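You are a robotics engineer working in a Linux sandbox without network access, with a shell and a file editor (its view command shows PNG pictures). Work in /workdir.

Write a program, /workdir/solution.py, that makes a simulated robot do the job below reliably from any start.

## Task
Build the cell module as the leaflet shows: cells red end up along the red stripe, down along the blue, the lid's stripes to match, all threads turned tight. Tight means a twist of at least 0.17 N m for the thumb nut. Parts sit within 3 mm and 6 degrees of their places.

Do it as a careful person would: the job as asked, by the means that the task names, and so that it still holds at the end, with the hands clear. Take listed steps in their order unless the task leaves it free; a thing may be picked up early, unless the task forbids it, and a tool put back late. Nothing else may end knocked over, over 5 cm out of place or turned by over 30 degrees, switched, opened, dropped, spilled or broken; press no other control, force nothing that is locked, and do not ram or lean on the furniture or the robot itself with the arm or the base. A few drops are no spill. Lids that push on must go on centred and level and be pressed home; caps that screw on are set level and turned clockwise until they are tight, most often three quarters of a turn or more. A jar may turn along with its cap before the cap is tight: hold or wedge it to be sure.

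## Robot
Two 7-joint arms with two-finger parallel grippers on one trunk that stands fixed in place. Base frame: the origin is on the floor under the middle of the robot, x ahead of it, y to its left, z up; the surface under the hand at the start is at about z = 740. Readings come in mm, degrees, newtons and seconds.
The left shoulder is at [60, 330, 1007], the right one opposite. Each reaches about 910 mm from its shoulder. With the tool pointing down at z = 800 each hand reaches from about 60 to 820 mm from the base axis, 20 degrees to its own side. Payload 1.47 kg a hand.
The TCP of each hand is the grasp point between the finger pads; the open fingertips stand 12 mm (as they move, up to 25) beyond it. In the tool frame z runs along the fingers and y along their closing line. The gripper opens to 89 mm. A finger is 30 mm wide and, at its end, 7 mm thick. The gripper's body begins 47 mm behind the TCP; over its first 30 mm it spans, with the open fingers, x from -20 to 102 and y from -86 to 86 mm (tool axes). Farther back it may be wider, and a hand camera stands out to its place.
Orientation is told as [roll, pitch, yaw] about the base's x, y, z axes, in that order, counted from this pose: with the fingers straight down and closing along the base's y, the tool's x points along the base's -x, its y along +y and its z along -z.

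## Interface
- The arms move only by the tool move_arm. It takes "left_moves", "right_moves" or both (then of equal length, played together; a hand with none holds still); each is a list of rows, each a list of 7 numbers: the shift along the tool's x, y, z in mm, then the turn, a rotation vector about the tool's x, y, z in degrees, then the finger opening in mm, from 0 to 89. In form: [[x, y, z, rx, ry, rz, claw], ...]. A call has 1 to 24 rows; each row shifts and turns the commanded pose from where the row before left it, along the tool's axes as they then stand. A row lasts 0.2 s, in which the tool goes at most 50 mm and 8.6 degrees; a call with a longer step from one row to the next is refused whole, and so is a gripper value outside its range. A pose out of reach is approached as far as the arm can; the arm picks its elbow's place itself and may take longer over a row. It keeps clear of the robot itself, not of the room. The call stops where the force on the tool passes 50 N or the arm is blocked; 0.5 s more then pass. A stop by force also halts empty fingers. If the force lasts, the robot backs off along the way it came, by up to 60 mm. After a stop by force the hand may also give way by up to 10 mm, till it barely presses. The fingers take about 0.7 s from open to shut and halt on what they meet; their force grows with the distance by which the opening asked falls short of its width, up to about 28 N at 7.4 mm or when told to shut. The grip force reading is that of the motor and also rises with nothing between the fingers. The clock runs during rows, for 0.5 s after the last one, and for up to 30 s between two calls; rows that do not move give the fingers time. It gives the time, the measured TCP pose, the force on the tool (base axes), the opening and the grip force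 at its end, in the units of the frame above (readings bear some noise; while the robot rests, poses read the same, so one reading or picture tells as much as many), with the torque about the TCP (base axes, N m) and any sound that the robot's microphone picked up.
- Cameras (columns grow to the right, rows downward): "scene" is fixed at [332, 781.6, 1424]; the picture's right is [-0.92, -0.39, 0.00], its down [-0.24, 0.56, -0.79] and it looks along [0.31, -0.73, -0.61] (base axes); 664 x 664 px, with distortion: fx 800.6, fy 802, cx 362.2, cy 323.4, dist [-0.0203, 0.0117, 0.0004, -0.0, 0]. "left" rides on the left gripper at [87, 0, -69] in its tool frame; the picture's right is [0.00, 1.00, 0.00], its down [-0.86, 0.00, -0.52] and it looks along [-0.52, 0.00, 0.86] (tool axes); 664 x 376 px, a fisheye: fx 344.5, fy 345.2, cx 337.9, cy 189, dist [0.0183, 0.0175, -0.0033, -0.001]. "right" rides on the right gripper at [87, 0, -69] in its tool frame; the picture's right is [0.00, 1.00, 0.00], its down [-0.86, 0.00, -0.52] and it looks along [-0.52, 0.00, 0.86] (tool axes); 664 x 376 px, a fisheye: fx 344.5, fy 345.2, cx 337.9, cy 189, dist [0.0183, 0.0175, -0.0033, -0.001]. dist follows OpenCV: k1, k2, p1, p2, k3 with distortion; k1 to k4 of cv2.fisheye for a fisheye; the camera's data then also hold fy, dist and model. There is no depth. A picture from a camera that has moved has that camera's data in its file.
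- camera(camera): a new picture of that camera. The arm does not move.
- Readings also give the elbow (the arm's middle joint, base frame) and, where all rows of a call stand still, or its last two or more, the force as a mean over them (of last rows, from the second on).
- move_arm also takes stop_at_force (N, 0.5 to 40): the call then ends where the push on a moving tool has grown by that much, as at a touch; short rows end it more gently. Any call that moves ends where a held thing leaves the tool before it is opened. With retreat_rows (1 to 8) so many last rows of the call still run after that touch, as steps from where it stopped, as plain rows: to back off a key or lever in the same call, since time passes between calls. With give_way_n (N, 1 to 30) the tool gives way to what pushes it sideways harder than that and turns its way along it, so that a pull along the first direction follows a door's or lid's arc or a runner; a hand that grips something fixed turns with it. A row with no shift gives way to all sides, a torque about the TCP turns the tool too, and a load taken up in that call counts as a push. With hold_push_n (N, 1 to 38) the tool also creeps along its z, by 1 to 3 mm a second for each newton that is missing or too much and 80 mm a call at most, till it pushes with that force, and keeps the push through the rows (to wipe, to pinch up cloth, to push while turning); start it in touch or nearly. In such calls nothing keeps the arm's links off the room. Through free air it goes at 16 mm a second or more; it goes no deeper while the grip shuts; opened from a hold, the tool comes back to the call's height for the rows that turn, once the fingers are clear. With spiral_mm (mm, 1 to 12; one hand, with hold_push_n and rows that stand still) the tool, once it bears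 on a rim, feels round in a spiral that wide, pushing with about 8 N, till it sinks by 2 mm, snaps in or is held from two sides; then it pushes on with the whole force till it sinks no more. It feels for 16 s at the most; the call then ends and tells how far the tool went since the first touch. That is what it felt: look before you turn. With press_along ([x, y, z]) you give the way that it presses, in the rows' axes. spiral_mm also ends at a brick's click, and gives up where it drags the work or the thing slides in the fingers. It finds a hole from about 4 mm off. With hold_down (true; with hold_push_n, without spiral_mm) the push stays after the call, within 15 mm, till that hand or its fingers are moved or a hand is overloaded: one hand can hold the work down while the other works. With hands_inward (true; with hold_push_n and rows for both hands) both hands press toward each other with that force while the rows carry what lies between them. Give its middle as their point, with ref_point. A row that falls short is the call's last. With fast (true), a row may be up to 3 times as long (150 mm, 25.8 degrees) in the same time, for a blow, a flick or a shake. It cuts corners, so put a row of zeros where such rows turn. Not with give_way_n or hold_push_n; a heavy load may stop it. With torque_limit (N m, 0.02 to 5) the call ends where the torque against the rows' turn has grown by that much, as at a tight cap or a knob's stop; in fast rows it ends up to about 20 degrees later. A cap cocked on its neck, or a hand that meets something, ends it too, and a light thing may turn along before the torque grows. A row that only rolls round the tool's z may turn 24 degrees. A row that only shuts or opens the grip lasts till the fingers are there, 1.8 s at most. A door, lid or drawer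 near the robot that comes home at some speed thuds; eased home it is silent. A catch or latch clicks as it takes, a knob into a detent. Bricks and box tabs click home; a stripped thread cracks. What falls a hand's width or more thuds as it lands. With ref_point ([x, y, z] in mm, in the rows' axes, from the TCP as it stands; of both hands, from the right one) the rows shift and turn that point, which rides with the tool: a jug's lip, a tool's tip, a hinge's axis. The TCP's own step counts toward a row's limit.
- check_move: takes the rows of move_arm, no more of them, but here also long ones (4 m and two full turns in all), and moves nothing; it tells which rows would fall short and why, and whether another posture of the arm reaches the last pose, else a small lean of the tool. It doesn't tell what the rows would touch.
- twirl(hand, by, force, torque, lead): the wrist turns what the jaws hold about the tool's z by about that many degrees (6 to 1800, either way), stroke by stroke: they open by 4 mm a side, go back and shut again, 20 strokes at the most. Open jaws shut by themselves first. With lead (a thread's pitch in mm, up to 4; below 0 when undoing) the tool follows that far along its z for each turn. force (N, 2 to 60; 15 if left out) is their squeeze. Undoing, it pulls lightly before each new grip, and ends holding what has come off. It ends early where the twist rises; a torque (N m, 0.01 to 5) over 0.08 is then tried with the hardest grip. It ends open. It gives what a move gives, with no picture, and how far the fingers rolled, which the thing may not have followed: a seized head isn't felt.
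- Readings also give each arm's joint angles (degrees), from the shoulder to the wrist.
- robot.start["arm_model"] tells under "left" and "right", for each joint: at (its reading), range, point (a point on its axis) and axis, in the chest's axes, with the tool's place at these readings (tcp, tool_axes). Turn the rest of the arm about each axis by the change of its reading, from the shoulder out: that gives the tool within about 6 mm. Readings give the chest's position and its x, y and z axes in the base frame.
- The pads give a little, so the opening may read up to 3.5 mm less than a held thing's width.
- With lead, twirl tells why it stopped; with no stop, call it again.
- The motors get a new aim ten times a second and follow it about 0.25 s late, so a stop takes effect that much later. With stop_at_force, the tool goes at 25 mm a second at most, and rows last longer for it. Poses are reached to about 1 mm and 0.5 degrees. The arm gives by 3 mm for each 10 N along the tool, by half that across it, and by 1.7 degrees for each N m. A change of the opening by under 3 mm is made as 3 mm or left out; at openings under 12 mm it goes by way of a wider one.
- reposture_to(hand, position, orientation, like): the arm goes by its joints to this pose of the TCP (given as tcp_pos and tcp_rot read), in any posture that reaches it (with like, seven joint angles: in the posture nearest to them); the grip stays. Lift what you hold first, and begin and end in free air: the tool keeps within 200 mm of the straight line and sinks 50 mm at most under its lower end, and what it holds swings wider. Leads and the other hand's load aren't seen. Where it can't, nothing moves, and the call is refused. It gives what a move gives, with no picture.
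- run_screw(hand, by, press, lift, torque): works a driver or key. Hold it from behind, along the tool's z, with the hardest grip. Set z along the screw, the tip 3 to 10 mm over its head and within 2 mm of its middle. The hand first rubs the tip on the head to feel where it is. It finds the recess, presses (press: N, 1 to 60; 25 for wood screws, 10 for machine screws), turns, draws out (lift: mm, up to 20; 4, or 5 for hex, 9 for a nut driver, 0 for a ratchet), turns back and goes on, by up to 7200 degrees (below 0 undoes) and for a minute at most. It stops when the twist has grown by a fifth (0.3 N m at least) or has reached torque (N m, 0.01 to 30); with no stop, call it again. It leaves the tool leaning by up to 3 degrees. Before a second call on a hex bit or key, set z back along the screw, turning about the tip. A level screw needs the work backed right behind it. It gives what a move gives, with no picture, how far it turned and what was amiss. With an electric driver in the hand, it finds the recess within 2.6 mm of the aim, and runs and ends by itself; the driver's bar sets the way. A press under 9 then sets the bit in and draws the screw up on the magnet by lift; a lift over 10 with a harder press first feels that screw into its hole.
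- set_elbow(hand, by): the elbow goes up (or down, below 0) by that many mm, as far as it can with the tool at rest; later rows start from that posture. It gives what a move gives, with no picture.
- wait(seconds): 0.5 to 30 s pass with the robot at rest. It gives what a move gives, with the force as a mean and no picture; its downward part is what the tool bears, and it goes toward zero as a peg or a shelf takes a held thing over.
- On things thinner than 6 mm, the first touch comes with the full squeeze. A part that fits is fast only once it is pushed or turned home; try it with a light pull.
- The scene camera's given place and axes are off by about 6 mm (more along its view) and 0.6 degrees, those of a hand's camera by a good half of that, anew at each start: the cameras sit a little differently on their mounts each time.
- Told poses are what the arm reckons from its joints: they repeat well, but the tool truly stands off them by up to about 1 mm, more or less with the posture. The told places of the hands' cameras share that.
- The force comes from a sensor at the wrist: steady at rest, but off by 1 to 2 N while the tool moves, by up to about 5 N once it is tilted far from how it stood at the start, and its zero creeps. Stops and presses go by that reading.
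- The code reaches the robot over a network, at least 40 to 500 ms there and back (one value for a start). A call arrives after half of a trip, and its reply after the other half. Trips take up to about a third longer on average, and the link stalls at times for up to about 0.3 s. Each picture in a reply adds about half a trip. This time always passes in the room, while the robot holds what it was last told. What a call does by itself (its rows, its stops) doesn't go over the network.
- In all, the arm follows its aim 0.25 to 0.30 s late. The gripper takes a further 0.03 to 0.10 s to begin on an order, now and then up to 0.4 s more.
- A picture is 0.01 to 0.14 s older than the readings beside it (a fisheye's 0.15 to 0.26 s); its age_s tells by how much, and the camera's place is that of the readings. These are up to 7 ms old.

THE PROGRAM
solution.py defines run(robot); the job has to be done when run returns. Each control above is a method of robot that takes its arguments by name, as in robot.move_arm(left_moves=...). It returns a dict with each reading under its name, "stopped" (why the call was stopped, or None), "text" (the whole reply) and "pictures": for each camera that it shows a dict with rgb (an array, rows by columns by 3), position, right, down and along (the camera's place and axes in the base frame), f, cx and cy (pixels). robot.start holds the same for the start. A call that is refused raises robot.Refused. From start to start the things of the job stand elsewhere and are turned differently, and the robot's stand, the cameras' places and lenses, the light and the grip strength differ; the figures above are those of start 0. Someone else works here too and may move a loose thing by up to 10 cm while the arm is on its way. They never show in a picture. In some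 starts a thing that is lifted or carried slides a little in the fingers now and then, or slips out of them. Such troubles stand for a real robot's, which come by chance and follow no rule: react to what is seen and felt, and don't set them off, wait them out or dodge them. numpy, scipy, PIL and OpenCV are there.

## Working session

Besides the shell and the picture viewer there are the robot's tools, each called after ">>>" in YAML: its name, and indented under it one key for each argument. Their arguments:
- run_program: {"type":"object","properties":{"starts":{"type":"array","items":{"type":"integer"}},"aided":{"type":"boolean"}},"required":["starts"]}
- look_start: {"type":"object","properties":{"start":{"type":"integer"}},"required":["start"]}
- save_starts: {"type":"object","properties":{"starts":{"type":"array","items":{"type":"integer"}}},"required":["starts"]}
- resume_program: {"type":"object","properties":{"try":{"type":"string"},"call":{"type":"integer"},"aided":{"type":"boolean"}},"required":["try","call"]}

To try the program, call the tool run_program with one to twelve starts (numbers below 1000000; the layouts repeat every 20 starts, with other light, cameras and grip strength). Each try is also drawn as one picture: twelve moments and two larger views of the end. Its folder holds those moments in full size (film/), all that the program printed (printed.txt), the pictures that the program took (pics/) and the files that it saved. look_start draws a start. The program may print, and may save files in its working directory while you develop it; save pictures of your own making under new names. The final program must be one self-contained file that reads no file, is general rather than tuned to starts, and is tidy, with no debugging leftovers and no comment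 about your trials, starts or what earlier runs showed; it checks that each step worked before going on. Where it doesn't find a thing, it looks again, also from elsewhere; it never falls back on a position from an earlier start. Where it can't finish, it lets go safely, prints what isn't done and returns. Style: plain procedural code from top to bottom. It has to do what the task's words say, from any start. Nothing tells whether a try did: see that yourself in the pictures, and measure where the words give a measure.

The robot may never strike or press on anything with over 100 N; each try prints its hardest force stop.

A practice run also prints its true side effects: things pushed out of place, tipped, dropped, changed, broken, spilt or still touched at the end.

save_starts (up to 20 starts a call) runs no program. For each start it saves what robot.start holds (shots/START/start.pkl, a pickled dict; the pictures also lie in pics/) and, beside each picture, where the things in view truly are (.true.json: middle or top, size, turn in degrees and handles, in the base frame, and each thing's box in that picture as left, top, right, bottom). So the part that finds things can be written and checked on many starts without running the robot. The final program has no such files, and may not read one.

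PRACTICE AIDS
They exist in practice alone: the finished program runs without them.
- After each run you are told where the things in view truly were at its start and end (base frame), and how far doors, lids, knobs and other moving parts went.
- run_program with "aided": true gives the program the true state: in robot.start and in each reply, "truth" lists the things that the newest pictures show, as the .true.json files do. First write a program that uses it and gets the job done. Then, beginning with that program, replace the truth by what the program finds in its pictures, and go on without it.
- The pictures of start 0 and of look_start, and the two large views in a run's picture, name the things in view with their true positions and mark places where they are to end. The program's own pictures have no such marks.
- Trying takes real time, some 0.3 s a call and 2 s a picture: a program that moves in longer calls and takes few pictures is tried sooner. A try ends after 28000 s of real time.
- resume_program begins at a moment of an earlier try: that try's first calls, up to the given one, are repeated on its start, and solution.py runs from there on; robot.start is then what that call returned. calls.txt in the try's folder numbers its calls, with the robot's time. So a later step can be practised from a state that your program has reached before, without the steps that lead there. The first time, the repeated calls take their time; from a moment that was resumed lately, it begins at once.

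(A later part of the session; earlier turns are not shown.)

```bash
cd /workdir; ls; wc -l src/*; cat build.sh; cat src/p1.py src/p2.py
```

```text
build.sh
cams3.pkl
cs.py
cs2.py
ef.py
exlib.py
g1.py
g2.py
g3.py
g4.py
mont.py
pics
runs
shots
solution.py
src
start0
t1.py
t2.py
t3.py
t4.py
t5.py
t6.py
t7.py
v
vt.py
x3.pkl
   51 src/dev.py
   76 src/p1.py
  220 src/p2.py
  132 src/p3.py
  137 src/p4.py
  124 src/p5.py
  304 src/p6.py
 1044 total
#!/bin/bash
cd /workdir; cat src/p[1-6].py > solution.py; for f in "$@"; do cat src/$f.py >> solution.py; done; python3 -c "exec(open('/workdir/solution.py').read().replace(\"open('log.txt','w')\",'None'))" && wc -l solution.py
"""Builds the cell module: protection board, eight cells, lid, two thumb nuts.

Lengths are in mm and angles in degrees. A pose is a 4 x 4 matrix. Each part's own frame has
its origin in the middle of its underside and z up as it is built in; in the frames of the
module and of its lid the rows run along y and the red stripe lies at -x.
"""
import cv2
import numpy as np
from scipy.ndimage import map_coordinates
from scipy.spatial.transform import Rotation

TABLE = 740.0
HANDS = ("left", "right")
SIDE = {"left": 1.0, "right": -1.0}
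DOWN = np.diag([-1.0, 1.0, -1.0])
CELLS = ("grey cell", "red cell")  # named by the end that is up
PARTS = ("board", "grey cell", "red cell", "lid", "nut")

job = {}


# ---------------------------------------------------------------- geometry

def pose(at=(0, 0, 0), axes=np.eye(3)):
    T = np.eye(4)
    T[:3, :3], T[:3, 3] = axes, at
    return T


def turn(x=0.0, y=0.0, z=0.0):
    return Rotation.from_rotvec([x, y, z], degrees=True).as_matrix()


def nudge(x):
    return pose(x[:3], turn(*x[3:6]))


def inverse(T):
    return np.linalg.inv(T)


def carry(T, points):
    """Points of the frame T (or of each in a stack of frames) in the outer frame."""
    return np.asarray(points, float) @ T[..., :3, :3].swapaxes(-1, -2) + T[..., None, :3, 3]


def unit(v):
    return v / (np.linalg.norm(v, axis=-1, keepdims=True) + 1e-9)


def heading(v):
    return np.degrees(np.arctan2(v[..., 1], v[..., 0]))


def angle(a, b):
    return np.degrees(np.arccos(np.clip(np.sum(unit(a) * unit(b), -1), -1, 1)))


def apart(A, B):
    return np.linalg.norm(A[:2, 3] - B[:2, 3])


def grid(*ranges):
    return np.stack(np.meshgrid(*ranges, indexing="ij"), -1).reshape(-1, len(ranges)).astype(float)


def ring(radius, heights, n=8):
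    a, z = grid(np.arange(n) * 2 * np.pi / n, np.atleast_1d(heights)).T
    return np.stack([radius * np.cos(a), radius * np.sin(a), z], 1)


def fingertip(opening):
    """How far the fingertips stand beyond the TCP."""
    return np.interp(opening, [24, 30, 50, 70, 89], [24.7, 24.5, 22.4, 18.5, 12.0])


# ---------------------------------------------------------------- pictures

WOOD, GREEN, RED, BLUE, YELLOW, SLATE, WHITE, DARK = (1 << i for i in range(8))
NEUTRAL, ANY = SLATE | WHITE | DARK, 255


def project(view, points):
    q = (points - view["eye"][:3, 3]) @ view["eye"][:3, :3]
    r = np.hypot(q[..., 0], q[..., 1]) + 1e-9
    t = np.minimum(np.arctan2(r, q[..., 2]), 1.5)
    scale = t * np.polyval(view["lens"], t * t) / r
    return q[..., :2] * scale[..., None] * view["focal"] + view["centre"]


def cast(view, pixels, z):
    """Where the rays through these pixels meet the level z."""
    q = (pixels - view["centre"]) / view["focal"]
    t = r = np.linalg.norm(q, axis=1) + 1e-9
    for _ in range(6):
        t = r / np.polyval(view["lens"], t * t)
    rays = np.c_[q * (np.sin(t) / r)[:, None], np.cos(t)] @ view["eye"][:3, :3].T
    rays = rays[rays[:, 2] < -0.3]
    return view["eye"][:3, 3] + rays * ((z - view["eye"][2, 3]) / rays[:, 2:])


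def colours_at(view, pixels):
    """Colour classes at these pixels; 0 outside the picture and on the fingers."""
    rows, columns = view["classes"].shape
    u, v = np.moveaxis(np.rint(pixels).astype(int), -1, 0)
    return view["classes"][np.clip(v, 0, rows - 1), np.clip(u, 0, columns - 1)]


def make_view(hand, picture, tool, opening):
    """Sorts a picture's pixels into colour classes, with the table's wood as the reference."""
    u, _, vt = np.linalg.svd(np.array([picture[k] for k in ("right", "down", "along")], float).T)
    told = pose(picture["position"], u @ vt)
    view = {"hand": hand, "tool": tool, "told": told, "eye": told @ job["mount"][hand],
            "lens": np.r_[picture["dist"][3::-1], 1.0],
            "focal": np.array([picture["f"], picture["fy"]]),
            "centre": np.array([picture["cx"], picture["cy"]])}
    rgb = cv2.GaussianBlur(picture["rgb"].astype(np.float32), (0, 0), 0.7) + 2
    some = rgb[::4, ::4].reshape(-1, 3)
    tint = -np.diff(np.log(some))
    usual, scatter = job["wood"].get(hand, (0.35, 0.25))
    wood = np.median(some[(abs(tint - usual).max(1) < scatter) & (some[:, 1] > 45)], 0)
    job["wood"].setdefault(hand, (-np.diff(np.log(wood)), 0.12))
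    view["rgb"] = rgb = rgb / wood
    rg, gb = np.moveaxis(-np.diff(np.log(rgb)), -1, 0)
    light = rgb[..., 1]
    classes = np.select(
        [light < 0.22, (rg < -0.4) & (gb - rg > 0.4), (gb - rg > 0.25) & (gb > 0.17) & (gb + rg > -0.08),
         (rg - gb > 0.45) & (rg > 0.1), (gb < -0.6) & (gb - rg < -0.1), rg + gb > -0.3,
         (rg + gb < -0.78) & (light < 1.1), light > 0.7],
        [DARK, GREEN, YELLOW, RED, BLUE, WOOD, SLATE, WHITE], DARK).astype(np.uint8)
    tip, gap = fingertip(opening), opening / 2 - 0.3
    for box in (grid([-16, 16], [gap, gap + 8], [tip + 1, tip - 40]),
                grid([-16, 16], [gap + 2, gap + 14], [tip - 9, tip - 40]),
                grid([-9, 15], [gap + 3, gap + 26], [tip - 34, tip - 55])):
        for side in (-1, 1):
            corners = project(view, carry(tool, box * [1, side, 1]))
            cv2.fillConvexPoly(classes, cv2.convexHull(np.rint(corners).astype(np.int32)), 0)
    classes[[0, -1]] = classes[:, [0, -1]] = 0
    view["classes"] = classes
    return view


# ---------------------------------------------------------------- finding things by their colours

def mark(points, colours, normals=None):
    return points, colours, normals


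def sheet(across, up):
    x, s = grid(across, up).T
    return np.stack([s / 2, x, s * np.sqrt(0.75)], 1)


WRAP = mark(ring(9.2, [38, 48, 58], 12), GREEN, ring(1, [0, 0, 0], 12))
# points on each thing and the colours that they have; a point with a normal counts if it faces the eye
MARKS = {
    "frame": [mark(grid([-43], [0, -40, -20, 20, 40], [8]), RED),
              mark(np.r_[grid([-56, 56], [-50, -25, 0, 25, 50], [3]),
                         grid([-50, -35, 35, 50], [-89, 89], [3])], NEUTRAL),
              mark(grid([-20, 20], [-66, -56, 56, 66], [7]), NEUTRAL)],
    "leaflet": [mark(sheet([0, -200, -130, -65, 65, 130, 200], [14]), NEUTRAL),
                mark(sheet(np.linspace(-200, 200, 9), [40, 120]), ANY - WOOD)],
    "board": [mark(grid([0], [0, -7, 7, -3.5, 3.5], [41.5]), NEUTRAL),
              mark(grid([0], [-36, -28, -20, 20, 28, 36], [33]), BLUE),
              mark(grid([-3, 3], [-32, -16, 16, 32], [24]), BLUE, grid([-1, 1], [0] * 4, [0]))],
    "grey cell": [mark(ring(5.2, 65), WHITE), WRAP],
    "red cell": [mark(ring(6, 65), RED), WRAP],
    "lid": [mark(grid([0, -5, 5], [0, -12, 12], [23]), YELLOW),
            mark(grid([-34, -24], [-42, -23, 0, 23, 42], [5]), RED),
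            mark(grid([34, 24], [-42, -23, 0, 23, 42], [5]), BLUE),
            mark(grid([-35, -20, 20, 35], [-66, -52, 52, 66], [5]), NEUTRAL)],
    "nut": [mark(ring(8.5, 13, 12), YELLOW)],
}
# points beside each thing while it stands free
AROUND = {
    "frame": [mark(np.r_[grid([-67, 67], [-80, -40, 0, 40, 80], [0]),
                         grid([-50, -25, 25, 50], [-101, 101], [0])], ANY - NEUTRAL)],
    "leaflet": [mark(grid([-12], np.linspace(-200, 200, 9), [0]), WOOD),
                mark(grid([0, 15], [-235, 235], [0]), WOOD)],
    "board": [mark(grid([-7, 7], [-34, -20, 20, 34], [42]), ANY - BLUE, grid([1, -1], [0] * 4, [3])),
              mark(grid([0], [-45, 45], [38, 42]), ANY - BLUE)],
    "grey cell": [mark(ring(12, 65, 12), ANY - WHITE)],
    "red cell": [mark(ring(12, 65, 12), ANY - RED)],
    "lid": [],
    "nut": [mark(ring(16, 13, 12), ANY - YELLOW, ring(-1, 1.0, 12)),
            mark(ring(18, 0, 12), ANY - YELLOW, ring(1, 1.0, 12))],
}


def match(views, marks, poses):
    """For each pose, from 0 to 1: how well the marks fall on the colours that they should have."""
    score = np.ones(len(poses))
    for i, (points, colours, normals) in enumerate(marks):
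        alive = np.flatnonzero(score > 0.3)
        world = carry(poses[alive], points)
        seen = hits = 0
        for view in views:
            found = colours_at(view, project(view, world))
            if normals is not None:
                outward = unit(normals) @ poses[alive, :3, :3].swapaxes(1, 2)
                found = found * (np.sum(outward * unit(view["eye"][:3, 3] - world), -1) > 0.3)
            seen, hits = seen + (found > 0).sum(1), hits + (found & colours > 0).sum(1)
        if i == 0:
            score[alive] *= hits / np.maximum(seen, 0.7 * len(points))
        else:
            score[alive] *= (hits + 0.85) / (seen + 1)
    return score


def scan(views, kind, rests, step, allowed, spacing):
    """Things of this kind, best first; rests are the ways in which one may lie."""
    marks = MARKS[kind] + AROUND[kind]
    anchor, colours = marks[0][0][:1], marks[0][1]
    pixels = [np.argwhere(view["classes"][::2, ::2] & colours)[:, ::-1] * 2.0 for view in views]
    poses, seeds = [], {}
    for rest in rests:
        offset = carry(rest, anchor)[0]
        z = round(offset[2])
        if z not in seeds:
            spots = np.concatenate([cast(view, p, z) for view, p in zip(views, pixels)])[:, :2]
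            seeds[z] = np.unique(np.rint(spots[allowed(spots)] / step), axis=0) * step
        poses.append(np.tile(rest, (len(seeds[z]), 1, 1)))
        poses[-1][:, :2, 3] = seeds[z] - offset[:2]
    poses = np.concatenate(poses)
    score = match(views, marks, poses)
    found = []
    while len(score) and score.max() > 0.5:
        best = poses[score.argmax()].copy()
        near = np.linalg.norm(poses[:, :2, 3] - best[:2, 3], axis=1) < spacing
        peak = near & (score > 0.93 * score.max()) & (angle(poses[:, :3, 0], best[:3, 0]) < 20)
        best[:3, 3] = poses[peak, :3, 3].mean(0)
        best[:3, :3] = Rotation.from_matrix(poses[peak, :3, :3]).mean().as_matrix()
        found.append({"kind": kind, "pose": best, "score": score.max()})
        score[near] = 0
    return found


def upright(height, yaws=(0,)):
    return [pose([0, 0, TABLE + height], turn(z=yaw)) for yaw in yaws]


def within(T, spots, x0, x1, half):
    local = (spots - T[:2, 3]) @ T[:2, :2]
    return (local[..., 0] > x0) & (local[..., 0] < x1) & (abs(local[..., 1]) < half)


def on_bench(spots):
    """Which of these x, y lie in the work area and not under or behind the leaflet."""
    good = (spots[..., 0] > 220) & (spots[..., 0] < 1000) & (abs(spots[..., 1]) < 620)
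    if job["leaflet"] is not None:
        good &= ~within(job["leaflet"], spots, -3, 600, 225)
    return good


# kind: ways to lie, step of the search, least distance between two
SEARCH = {"lid": (upright(0, range(0, 360, 4)), 3, 60), "board": (upright(5, range(0, 180, 3)), 1.5, 50),
          "red cell": (upright(3), 1.5, 16), "grey cell": (upright(3), 1.5, 16), "nut": (upright(0), 1.5, 20)}


def loose_place(kind, spots):
    """Which of these x, y a loose part may have: on the bench, off the frame and off the lid."""
    frame = job["frame"][job["hand"]]
    good = on_bench(spots) & ~within(frame, spots, -58, 58, 92)
    good &= np.linalg.norm(spots - frame[:2, 3], axis=-1) < 600
    for lid in known("lid") if kind != "lid" else ():
        good &= ~within(lid["pose"], spots, -46, 46, 76)
    return good


def known(kind):
    return [thing for thing in job["things"] if thing["kind"] == kind]


def steepness(view, thing):
    top = carry(thing["pose"], MARKS[thing["kind"]][0][0]).mean(0)
    return angle(view["eye"][:3, 3] - top, np.array([0, 0, 1]))


def gone(view, thing):
    """Whether the picture clearly shows the thing's place without the thing."""
    points, colours, _ = MARKS[thing["kind"]][0]
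    found = colours_at(view, project(view, carry(thing["pose"], points)))
    return steepness(view, thing) < 50 and found.all() and np.mean(found & colours > 0) < 0.3


def take_stock(view):
    """Brings the list of loose parts up to date with a picture."""
    for kind, (rests, step, spacing) in SEARCH.items():
        found = scan([view], kind, rests, step, lambda spots: loose_place(kind, spots), spacing)
        found = [thing for thing in found if steepness(view, thing) < 56]
        job["things"] = found + [
            old for old in job["things"] if old["kind"] != kind
            or not (gone(view, old) or any(apart(old["pose"], new["pose"]) < spacing for new in found))]
    job["things"] = [t for t in job["things"] if loose_place(t["kind"], t["pose"][:2, 3])]
```

```bash
cd /workdir; cat src/p3.py src/p4.py
```

```text
# ---------------------------------------------------------------- measuring things by their edges

# cue: weights of red, green and blue, and a ceiling; it is higher inside an edge than outside
CUES = {"green": ([-0.86, 1.36, -0.5], 9), "red": ([0.86, -1.36, 0.5], 9), "blue": ([-1, 0, 1], 9),
        "not wood": ([-1, 0, 1], 0.7), "yellow": ([0, 1, -1], 9), "light": ([0.5, 0, 0.5], 9),
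        "dark": ([-0.5, -0.5, -0.5], 9)}
SOCKETS = {"grey cell": grid([27], [-34.5, -11.5, 11.5, 34.5], [7]),
           "red cell": grid([-27], [-34.5, -11.5, 11.5, 34.5], [7])}


def line(a, b, outward, cue, n=12):
    along = np.subtract(b, a)
    points = a + (np.arange(n)[:, None] + 0.5) / n * along
    return points, np.tile(unit(along), (n, 1)), np.tile(outward, (n, 1)), cue


def circle(centre, radius, cue, n=24):
    outward = ring(1, 0, n)
    return centre + radius * outward, np.cross([0, 0, 1], outward), outward, cue


def box(half_x, half_y, low, high, eye, cue, n=12, x=0):
    """The outline of a box: its lower edge where a side faces the eye, else its upper edge."""
    edges = []
    for outward in ring(1, 0, 4):
        middle = outward * [half_x, half_y, 0] + [x, 0, 0]
        middle[2] = low if outward @ (eye - middle) > 0 else high
        along = 0.92 * np.cross([0, 0, 1], outward) * [half_x, half_y, 0]
        edges.append(line(middle - along, middle + along, outward, cue, n))
    return edges


def flanks(radius, low, high, eye, cue):
    """The outline of a cylinder's side: its two flanks and the near arc of its foot."""
    reach = np.hypot(eye[0], eye[1])
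    if reach < 4 * radius:
        return []
    points, along, outward, _ = circle([0, 0, low], radius, cue, 32)
    near = outward @ eye > 0.5 * reach
    edges = [(points[near], along[near], outward[near], cue)]
    for side in (-1, 1):
        outward = turn(z=heading(eye) + side * np.degrees(np.arccos(radius / reach)))[:, 0]
        edges.append(line(radius * outward + [0, 0, low], radius * outward + [0, 0, high], outward, cue))
    return edges


def edges_of(shape, eye):
    if shape == "nest":
        return box(60, 94, 0, 3, eye, "not wood", 24)
    if shape == "frame":
        edges = [circle(s + [0, 0, 13], 9.85, "dark", 16) for row in SOCKETS.values() for s in row]
        for side, cue in ((-1, "red"), (1, "blue")):
            edges.append(line([46 * side, -44, 8], [46 * side, 44, 8], [side, 0, 0], cue, 24))
            edges += [line([41.5 * side, 46 * end, 8], [45 * side, 46 * end, 8], [0, end, 0], cue, 5)
                      for end in (-1, 1)]
        return edges
    if shape == "board":
        return box(3, 39, 0, 35, eye, "blue") + box(3, 11, 36, 42, eye, "light", 8)
    if shape == "lid":
        return (box(42, 72, 0, 5, eye, "not wood") + box(8, 15.5, 5, 23, eye, "yellow", 8)
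                + box(8, 46, 5, 5, eye, "red", x=-29) + box(8, 46, 5, 5, eye, "blue", x=29))
    if shape == "nut":
        return [circle([0, 0, 13], 12.1, "yellow", 32), circle([0, 0, 13], 3.4, "dark")]
    if shape == "red cell":
        return [circle([0, 0, 65], 8.4, "red"), circle([0, 0, 65], 3.45, "light")]
    if shape == "grey cell":
        return [circle([0, 0, 65], 7.85, "light", 40)]
    return flanks(9.1, 0, 45, eye, "green")


def find_edges(view, T, shape, window):
    """Looks across each edge of the shape for the strongest step of its cue."""
    found = [(np.zeros((0, 3)), np.zeros((0, 2)), np.zeros((0, 2)))]
    steps = np.arange(-window - 1, window + 1.1, 0.5)
    for points, along, outward, cue in edges_of(shape, carry(inverse(T), view["eye"][None, :3, 3])[0]):
        pixels, ahead, aside = (project(view, carry(T, points + 0.2 * d)) for d in (0, along, outward))
        across = unit((ahead - pixels)[:, ::-1] * [1, -1])
        across *= np.sign(np.sum(across * (aside - pixels), 1))[:, None]
        probe = pixels[:, None] + steps[:, None] * across[:, None]
        if cue not in view:
            view[cue] = np.minimum(view["rgb"] @ np.float32(CUES[cue][0]), CUES[cue][1])
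        level = map_coordinates(view[cue], [probe[..., 1], probe[..., 0]], order=1, mode="nearest")
        drop = level[:, :-2] - level[:, 2:]
        k = drop[:, 1:-1].argmax(1) + 1
        before, peak, after = (drop[np.arange(len(k)), k + d] for d in (-1, 0, 1))
        offset = steps[k + 1] + 0.25 * (before - after) / np.minimum(before - 2 * peak + after, -1e-6)
        good = (peak > 0.015) & (peak >= before) & (peak >= after) & (colours_at(view, pixels) > 0)
        found.append((points[good], (pixels + offset[:, None] * across)[good], across[good]))
    return [np.concatenate(column) for column in zip(*found)]


def fit_edges(model, spread, windows, x=None):
    """Fits x, expected within spread of zero, so that model(x), a list of (view, pose, shape),
    lies on the edges in the pictures. Gives x and the number of edge points that agree."""
    x = np.zeros(len(spread)) if x is None else x
    firmness = 1 / np.square(spread)
    for window in windows:
        found = [find_edges(*item, window) for item in model(x)]

        def misfit(x):
            return np.concatenate([np.sum((project(view, carry(T, points)) - pixels) * across, 1)
                                   for (view, T, _), (points, pixels, across) in zip(model(x), found)])

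        for _ in range(3):
            r = misfit(x)
            J = np.stack([(misfit(x + 1e-3 * d) - r) / 1e-3 for d in np.eye(len(x))], 1)
            weight = 1 / (1 + (4 * r / window) ** 2)
            x = x - np.linalg.solve(J.T @ (J * weight[:, None]) + np.diag(firmness),
                                    J.T @ (weight * r) + firmness * x)
    return x, int(np.sum(abs(misfit(x)) < 1))


def measure(views, T, shape, spread, windows=(6, 4, 2, 2)):
    """The pose T made to fit the pictures; spread tells how far it may be off, in its own axes."""
    x, agreeing = fit_edges(lambda x: [(v, T @ nudge(x), shape) for v in views], spread, windows)
    return T @ nudge(x), agreeing


def fit_mount(views, frame):
    """The camera's true seat on its mount and the frame's pose, from views on all sides of it."""
    def model(x, shapes):
        seen = [dict(view, eye=view["told"] @ nudge(x[:6])) for view in views]
        poses = {"nest": frame @ pose(x[6:9], turn(z=x[9]))}
        poses["frame"] = poses["nest"] @ pose([x[10], x[11], 0], turn(z=x[12]))
        return [(view, poses[shape], shape) for view in seen for shape in shapes]

    spread = [5, 5, 5, 0.6, 0.6, 0.6, 10, 10, 3, 4, 0.7, 0.7, 0.5]
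    x, _ = fit_edges(lambda x: model(x, ["nest"]), spread, (22, 12, 6, 3))
    x, agreeing = fit_edges(lambda x: model(x, ["nest", "frame"]), spread, (4, 3, 2, 2), x)
    return nudge(x[:6]), model(x, ["frame"])[0][1], agreeing


# ---------------------------------------------------------------- reach and room

SAFE = TABLE + 108  # what travels above this level clears the studs and every part
# width in the fingers, opening to take and to let go, height of the fingertips over the underside
HOLD = {"board": (6, 26, 16, 25), "grey cell": (18.4, 31, 24, 46), "red cell": (18.4, 31, 24, 46),
        "lid": (16, 34, 26, 7), "nut": (24, 40, 32, 3)}
# upright blocks in a thing's frame: x, y, half x, half y, rounding, top
BLOCKS = {"board": [(0, 0, 3, 39, 0, 42)],
          "grey cell": [(0, 0, 0, 0, 9.2, 65)],
          "red cell": [(0, 0, 0, 0, 9.2, 65)],
          "lid": [(0, 0, 42, 72, 0, 5), (0, 0, 8, 16, 0, 23)],
          "nut": [(0, 0, 0, 0, 12, 13)],
          "rest": [(0, 0, 25, 30, 0, 12)],
          "frame": [(0, 0, 60, 94, 0, 12), (0, 0, 39, 47, 0, 20)]
          + [(0, y, 7, 6, 0, 34) for y in (-38, 38)]
          + [(0, y, 0, 0, r, top) for y in (-61, 61) for r, top in ((6.5, 72), (3, 93))],
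          "leaflet": [(100 + x / 2, 0, 100 - x / 2, 210, 8, 1.73 * (x + 20)) for x in range(0, 140, 19)]}


def spare_reach(hand, T):
    """How much farther the arm could stretch at these tool poses with its elbow up; below zero
    also where the wrist would be straight or near the stop of its last joint."""
    z = T[..., :3, 2]
    wrist = flange = T[..., :3, 3] - 246.8 * z - [60, 330 * SIDE[hand], 1007]
    for _ in range(4):
        span = np.linalg.norm(wrist, axis=-1, keepdims=True)
        bend = np.arccos(np.clip((351.2 ** 2 + span ** 2 - 297.7 ** 2) / (702.4 * span), -1, 1))
        slope = np.arcsin(wrist[..., 2:] / span) - bend - np.radians(12.75)
        outward = unit(wrist * [1, 1, 0])
        forearm = outward * np.cos(slope) + np.sin(slope) * [0, 0, 1]
        offset = unit(forearm - z * np.sum(forearm * z, -1, keepdims=True))
        wrist = flange - 76 * offset
    free = (angle(forearm, z) > 18) & (angle(offset, outward) < 75) & (angle(T[..., :3, 0], -offset) > 17)
    return np.where(free, 648.8 - np.linalg.norm(wrist, axis=-1), -1)


def gripper_points(shut, opened):
    """Points on the hand, for fingers anywhere between two openings, and a margin for each."""
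    tip, inner, outer = fingertip(opened), shut / 2, opened / 2
    across = np.linspace(-15, 15, 9)
    finger = np.r_[grid(across, np.linspace(inner, outer + 7, 4), [tip]),
                   grid(across, [outer + 10], [tip - 5]), grid(across, [outer + 12.5], [tip - 10]),
                   grid([-15, 15], [inner, outer + 2, outer + 7], tip - np.arange(4, 40, 5)),
                   grid([-15, 15], [outer + 12.5], tip - np.arange(14, 40, 5))]
    link = np.linspace([0, outer + 10, tip - 44], [0, 52 + opened / 3, -40 - opened / 3], 6)
    bulk = np.r_[link, link * [1, -1, 1], grid(range(-20, 21, 10), range(-45, 46, 10), [-50]),
                 grid([-55, -43], range(-30, 31, 12), [-80]),
                 grid(range(70, 104, 11), range(-18, 19, 12), [-65]), ring(48, [-120, -200])]
    points = np.r_[finger, finger * [1, -1, 1], bulk]
    return points, np.where(np.arange(len(points)) < 2 * len(finger), 0.0, 10.0)


def blocks_of(kind, T):
    """A thing as blocks: pose, half x, half y, rounding, level of the top."""
    if T is None:
        return []
    return [(T @ pose([x, y, 0]), *size, T[2, 3] + top) for x, y, *size, top in BLOCKS[kind]]


def obstacles(hand, leave_out=None):
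    """The bench and all known things on it."""
    frame = job["frame"][hand]
    things = [("frame", frame), ("leaflet", job["leaflet"]), ("rest", job["rest"])]
    things += [(kind, frame @ seat) for kind, seat in job["built"]]
    things += [(t["kind"], t["pose"]) for t in job["things"] if t is not leave_out]
    return [(np.eye(4), 2000, 2000, 0, frame[2, 3] - 3)] + [b for thing in things for b in blocks_of(*thing)]


def gaps(points, block):
    T, half_x, half_y, rounding, top = block
    outside = np.maximum(abs((points[..., :2] - T[:2, 3]) @ T[:2, :2]) - [half_x, half_y], 0)
    beside = np.maximum(np.hypot(outside[..., 0], outside[..., 1]) - rounding, 0)
    return np.hypot(beside, np.maximum(points[..., 2] - top, 0))


def crowding(tools, shut, opened, blocks):
    """A cost for each tool pose that grows as the hand nears things; endless where it touches."""
    points, margin = gripper_points(shut, opened)
    points = carry(tools, points)
    cost = np.zeros(points.shape[:-2])
    for block in blocks:
        if gaps(tools[..., :3, 3] * [1, 1, 0], block).min() < 190:
            low = points[..., 2].reshape(-1, len(margin)).min(0) < block[-1] + 25
            gap = np.min(gaps(points[..., low, :], block) - margin[low], -1, initial=99)
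            cost += np.where(gap > 0.5, 25 * np.exp(-gap / 2.5) + 3 * np.exp(-gap / 12), np.inf)
    return cost


def grips(kind):
    """Tool poses in the part's frame, by lean and shift (first axis) and by yaw, with their costs.
    The hand leans about its closing line, which lets it reach farther with the part upright."""
    yaws = (90, 270) if kind in ("board", "lid") else range(0, 360, 15)
    leans = range(-15, 36, 5) if kind in CELLS else range(-20, 26, 5)
    poses, costs = [], []
    for lean, shift in grid(leans, (0, -3, 3) if kind in CELLS else (0,)):
        axes, low_side = DOWN @ turn(y=lean), 1 if lean >= 0 else -1
        corner = [low_side * (15 - abs(lean) / 4) + shift, 0, HOLD[kind][3]]
        grip = pose(corner + axes @ [15 * low_side, 0, -24.7], axes)
        poses.append([pose(axes=turn(z=yaw)) @ grip for yaw in yaws])
        costs.append(0.35 * abs(lean) + 0.012 * lean ** 2 + 0.7 * abs(shift) + 2 * (lean < 0))
    return np.array(poses), np.array(costs)


def raised(T, by):
    return pose([0, 0, by]) @ T


def grip_costs(kind, T, opened, leave_out=None):
    """For each hand, the cost of each grip on a part that stands at T and goes straight up or down."""
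    tools = T @ grips(kind)[0]
    spare = {h: np.minimum(spare_reach(h, tools), spare_reach(h, raised(tools, SAFE - T[2, 3])))
             for h in HANDS}
    useful = np.maximum(*spare.values()) > 7
    room = np.full(useful.shape, np.inf)
    if useful.any():
        room[useful] = crowding(tools[useful], HOLD[kind][0], opened, obstacles(job["hand"], leave_out))
    return {h: np.where(spare[h] > 7, room + 12 * np.exp(-spare[h] / 12), np.inf) for h in HANDS}


def plan(thing, take, put):
    """The best hand and grip for a thing, given the grips' costs where it stands and where it goes."""
    kind = thing["kind"]
    poses, costs = grips(kind)
    yaws = np.arange(poses.shape[1])
    best = {"cost": np.inf}
    for hand in HANDS:
        total = costs[:, None, None] + take[hand][:, :, None] + put[hand][:, None, :]
        total = total + 1.5 * (hand != job["hand"]) + job["setbacks"] * job["dice"].uniform(0, 4, total.shape)
        if kind == "lid":
            total[:, yaws[:, None] != yaws] = np.inf
        option, first, last = np.unravel_index(total.argmin(), total.shape)
        if total.min() < best["cost"]:
            best = {"cost": total.min(), "thing": thing, "hand": hand, "grip": poses[option, first],
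                    "spin": poses[option, last] @ inverse(poses[option, first])}
    return best
```

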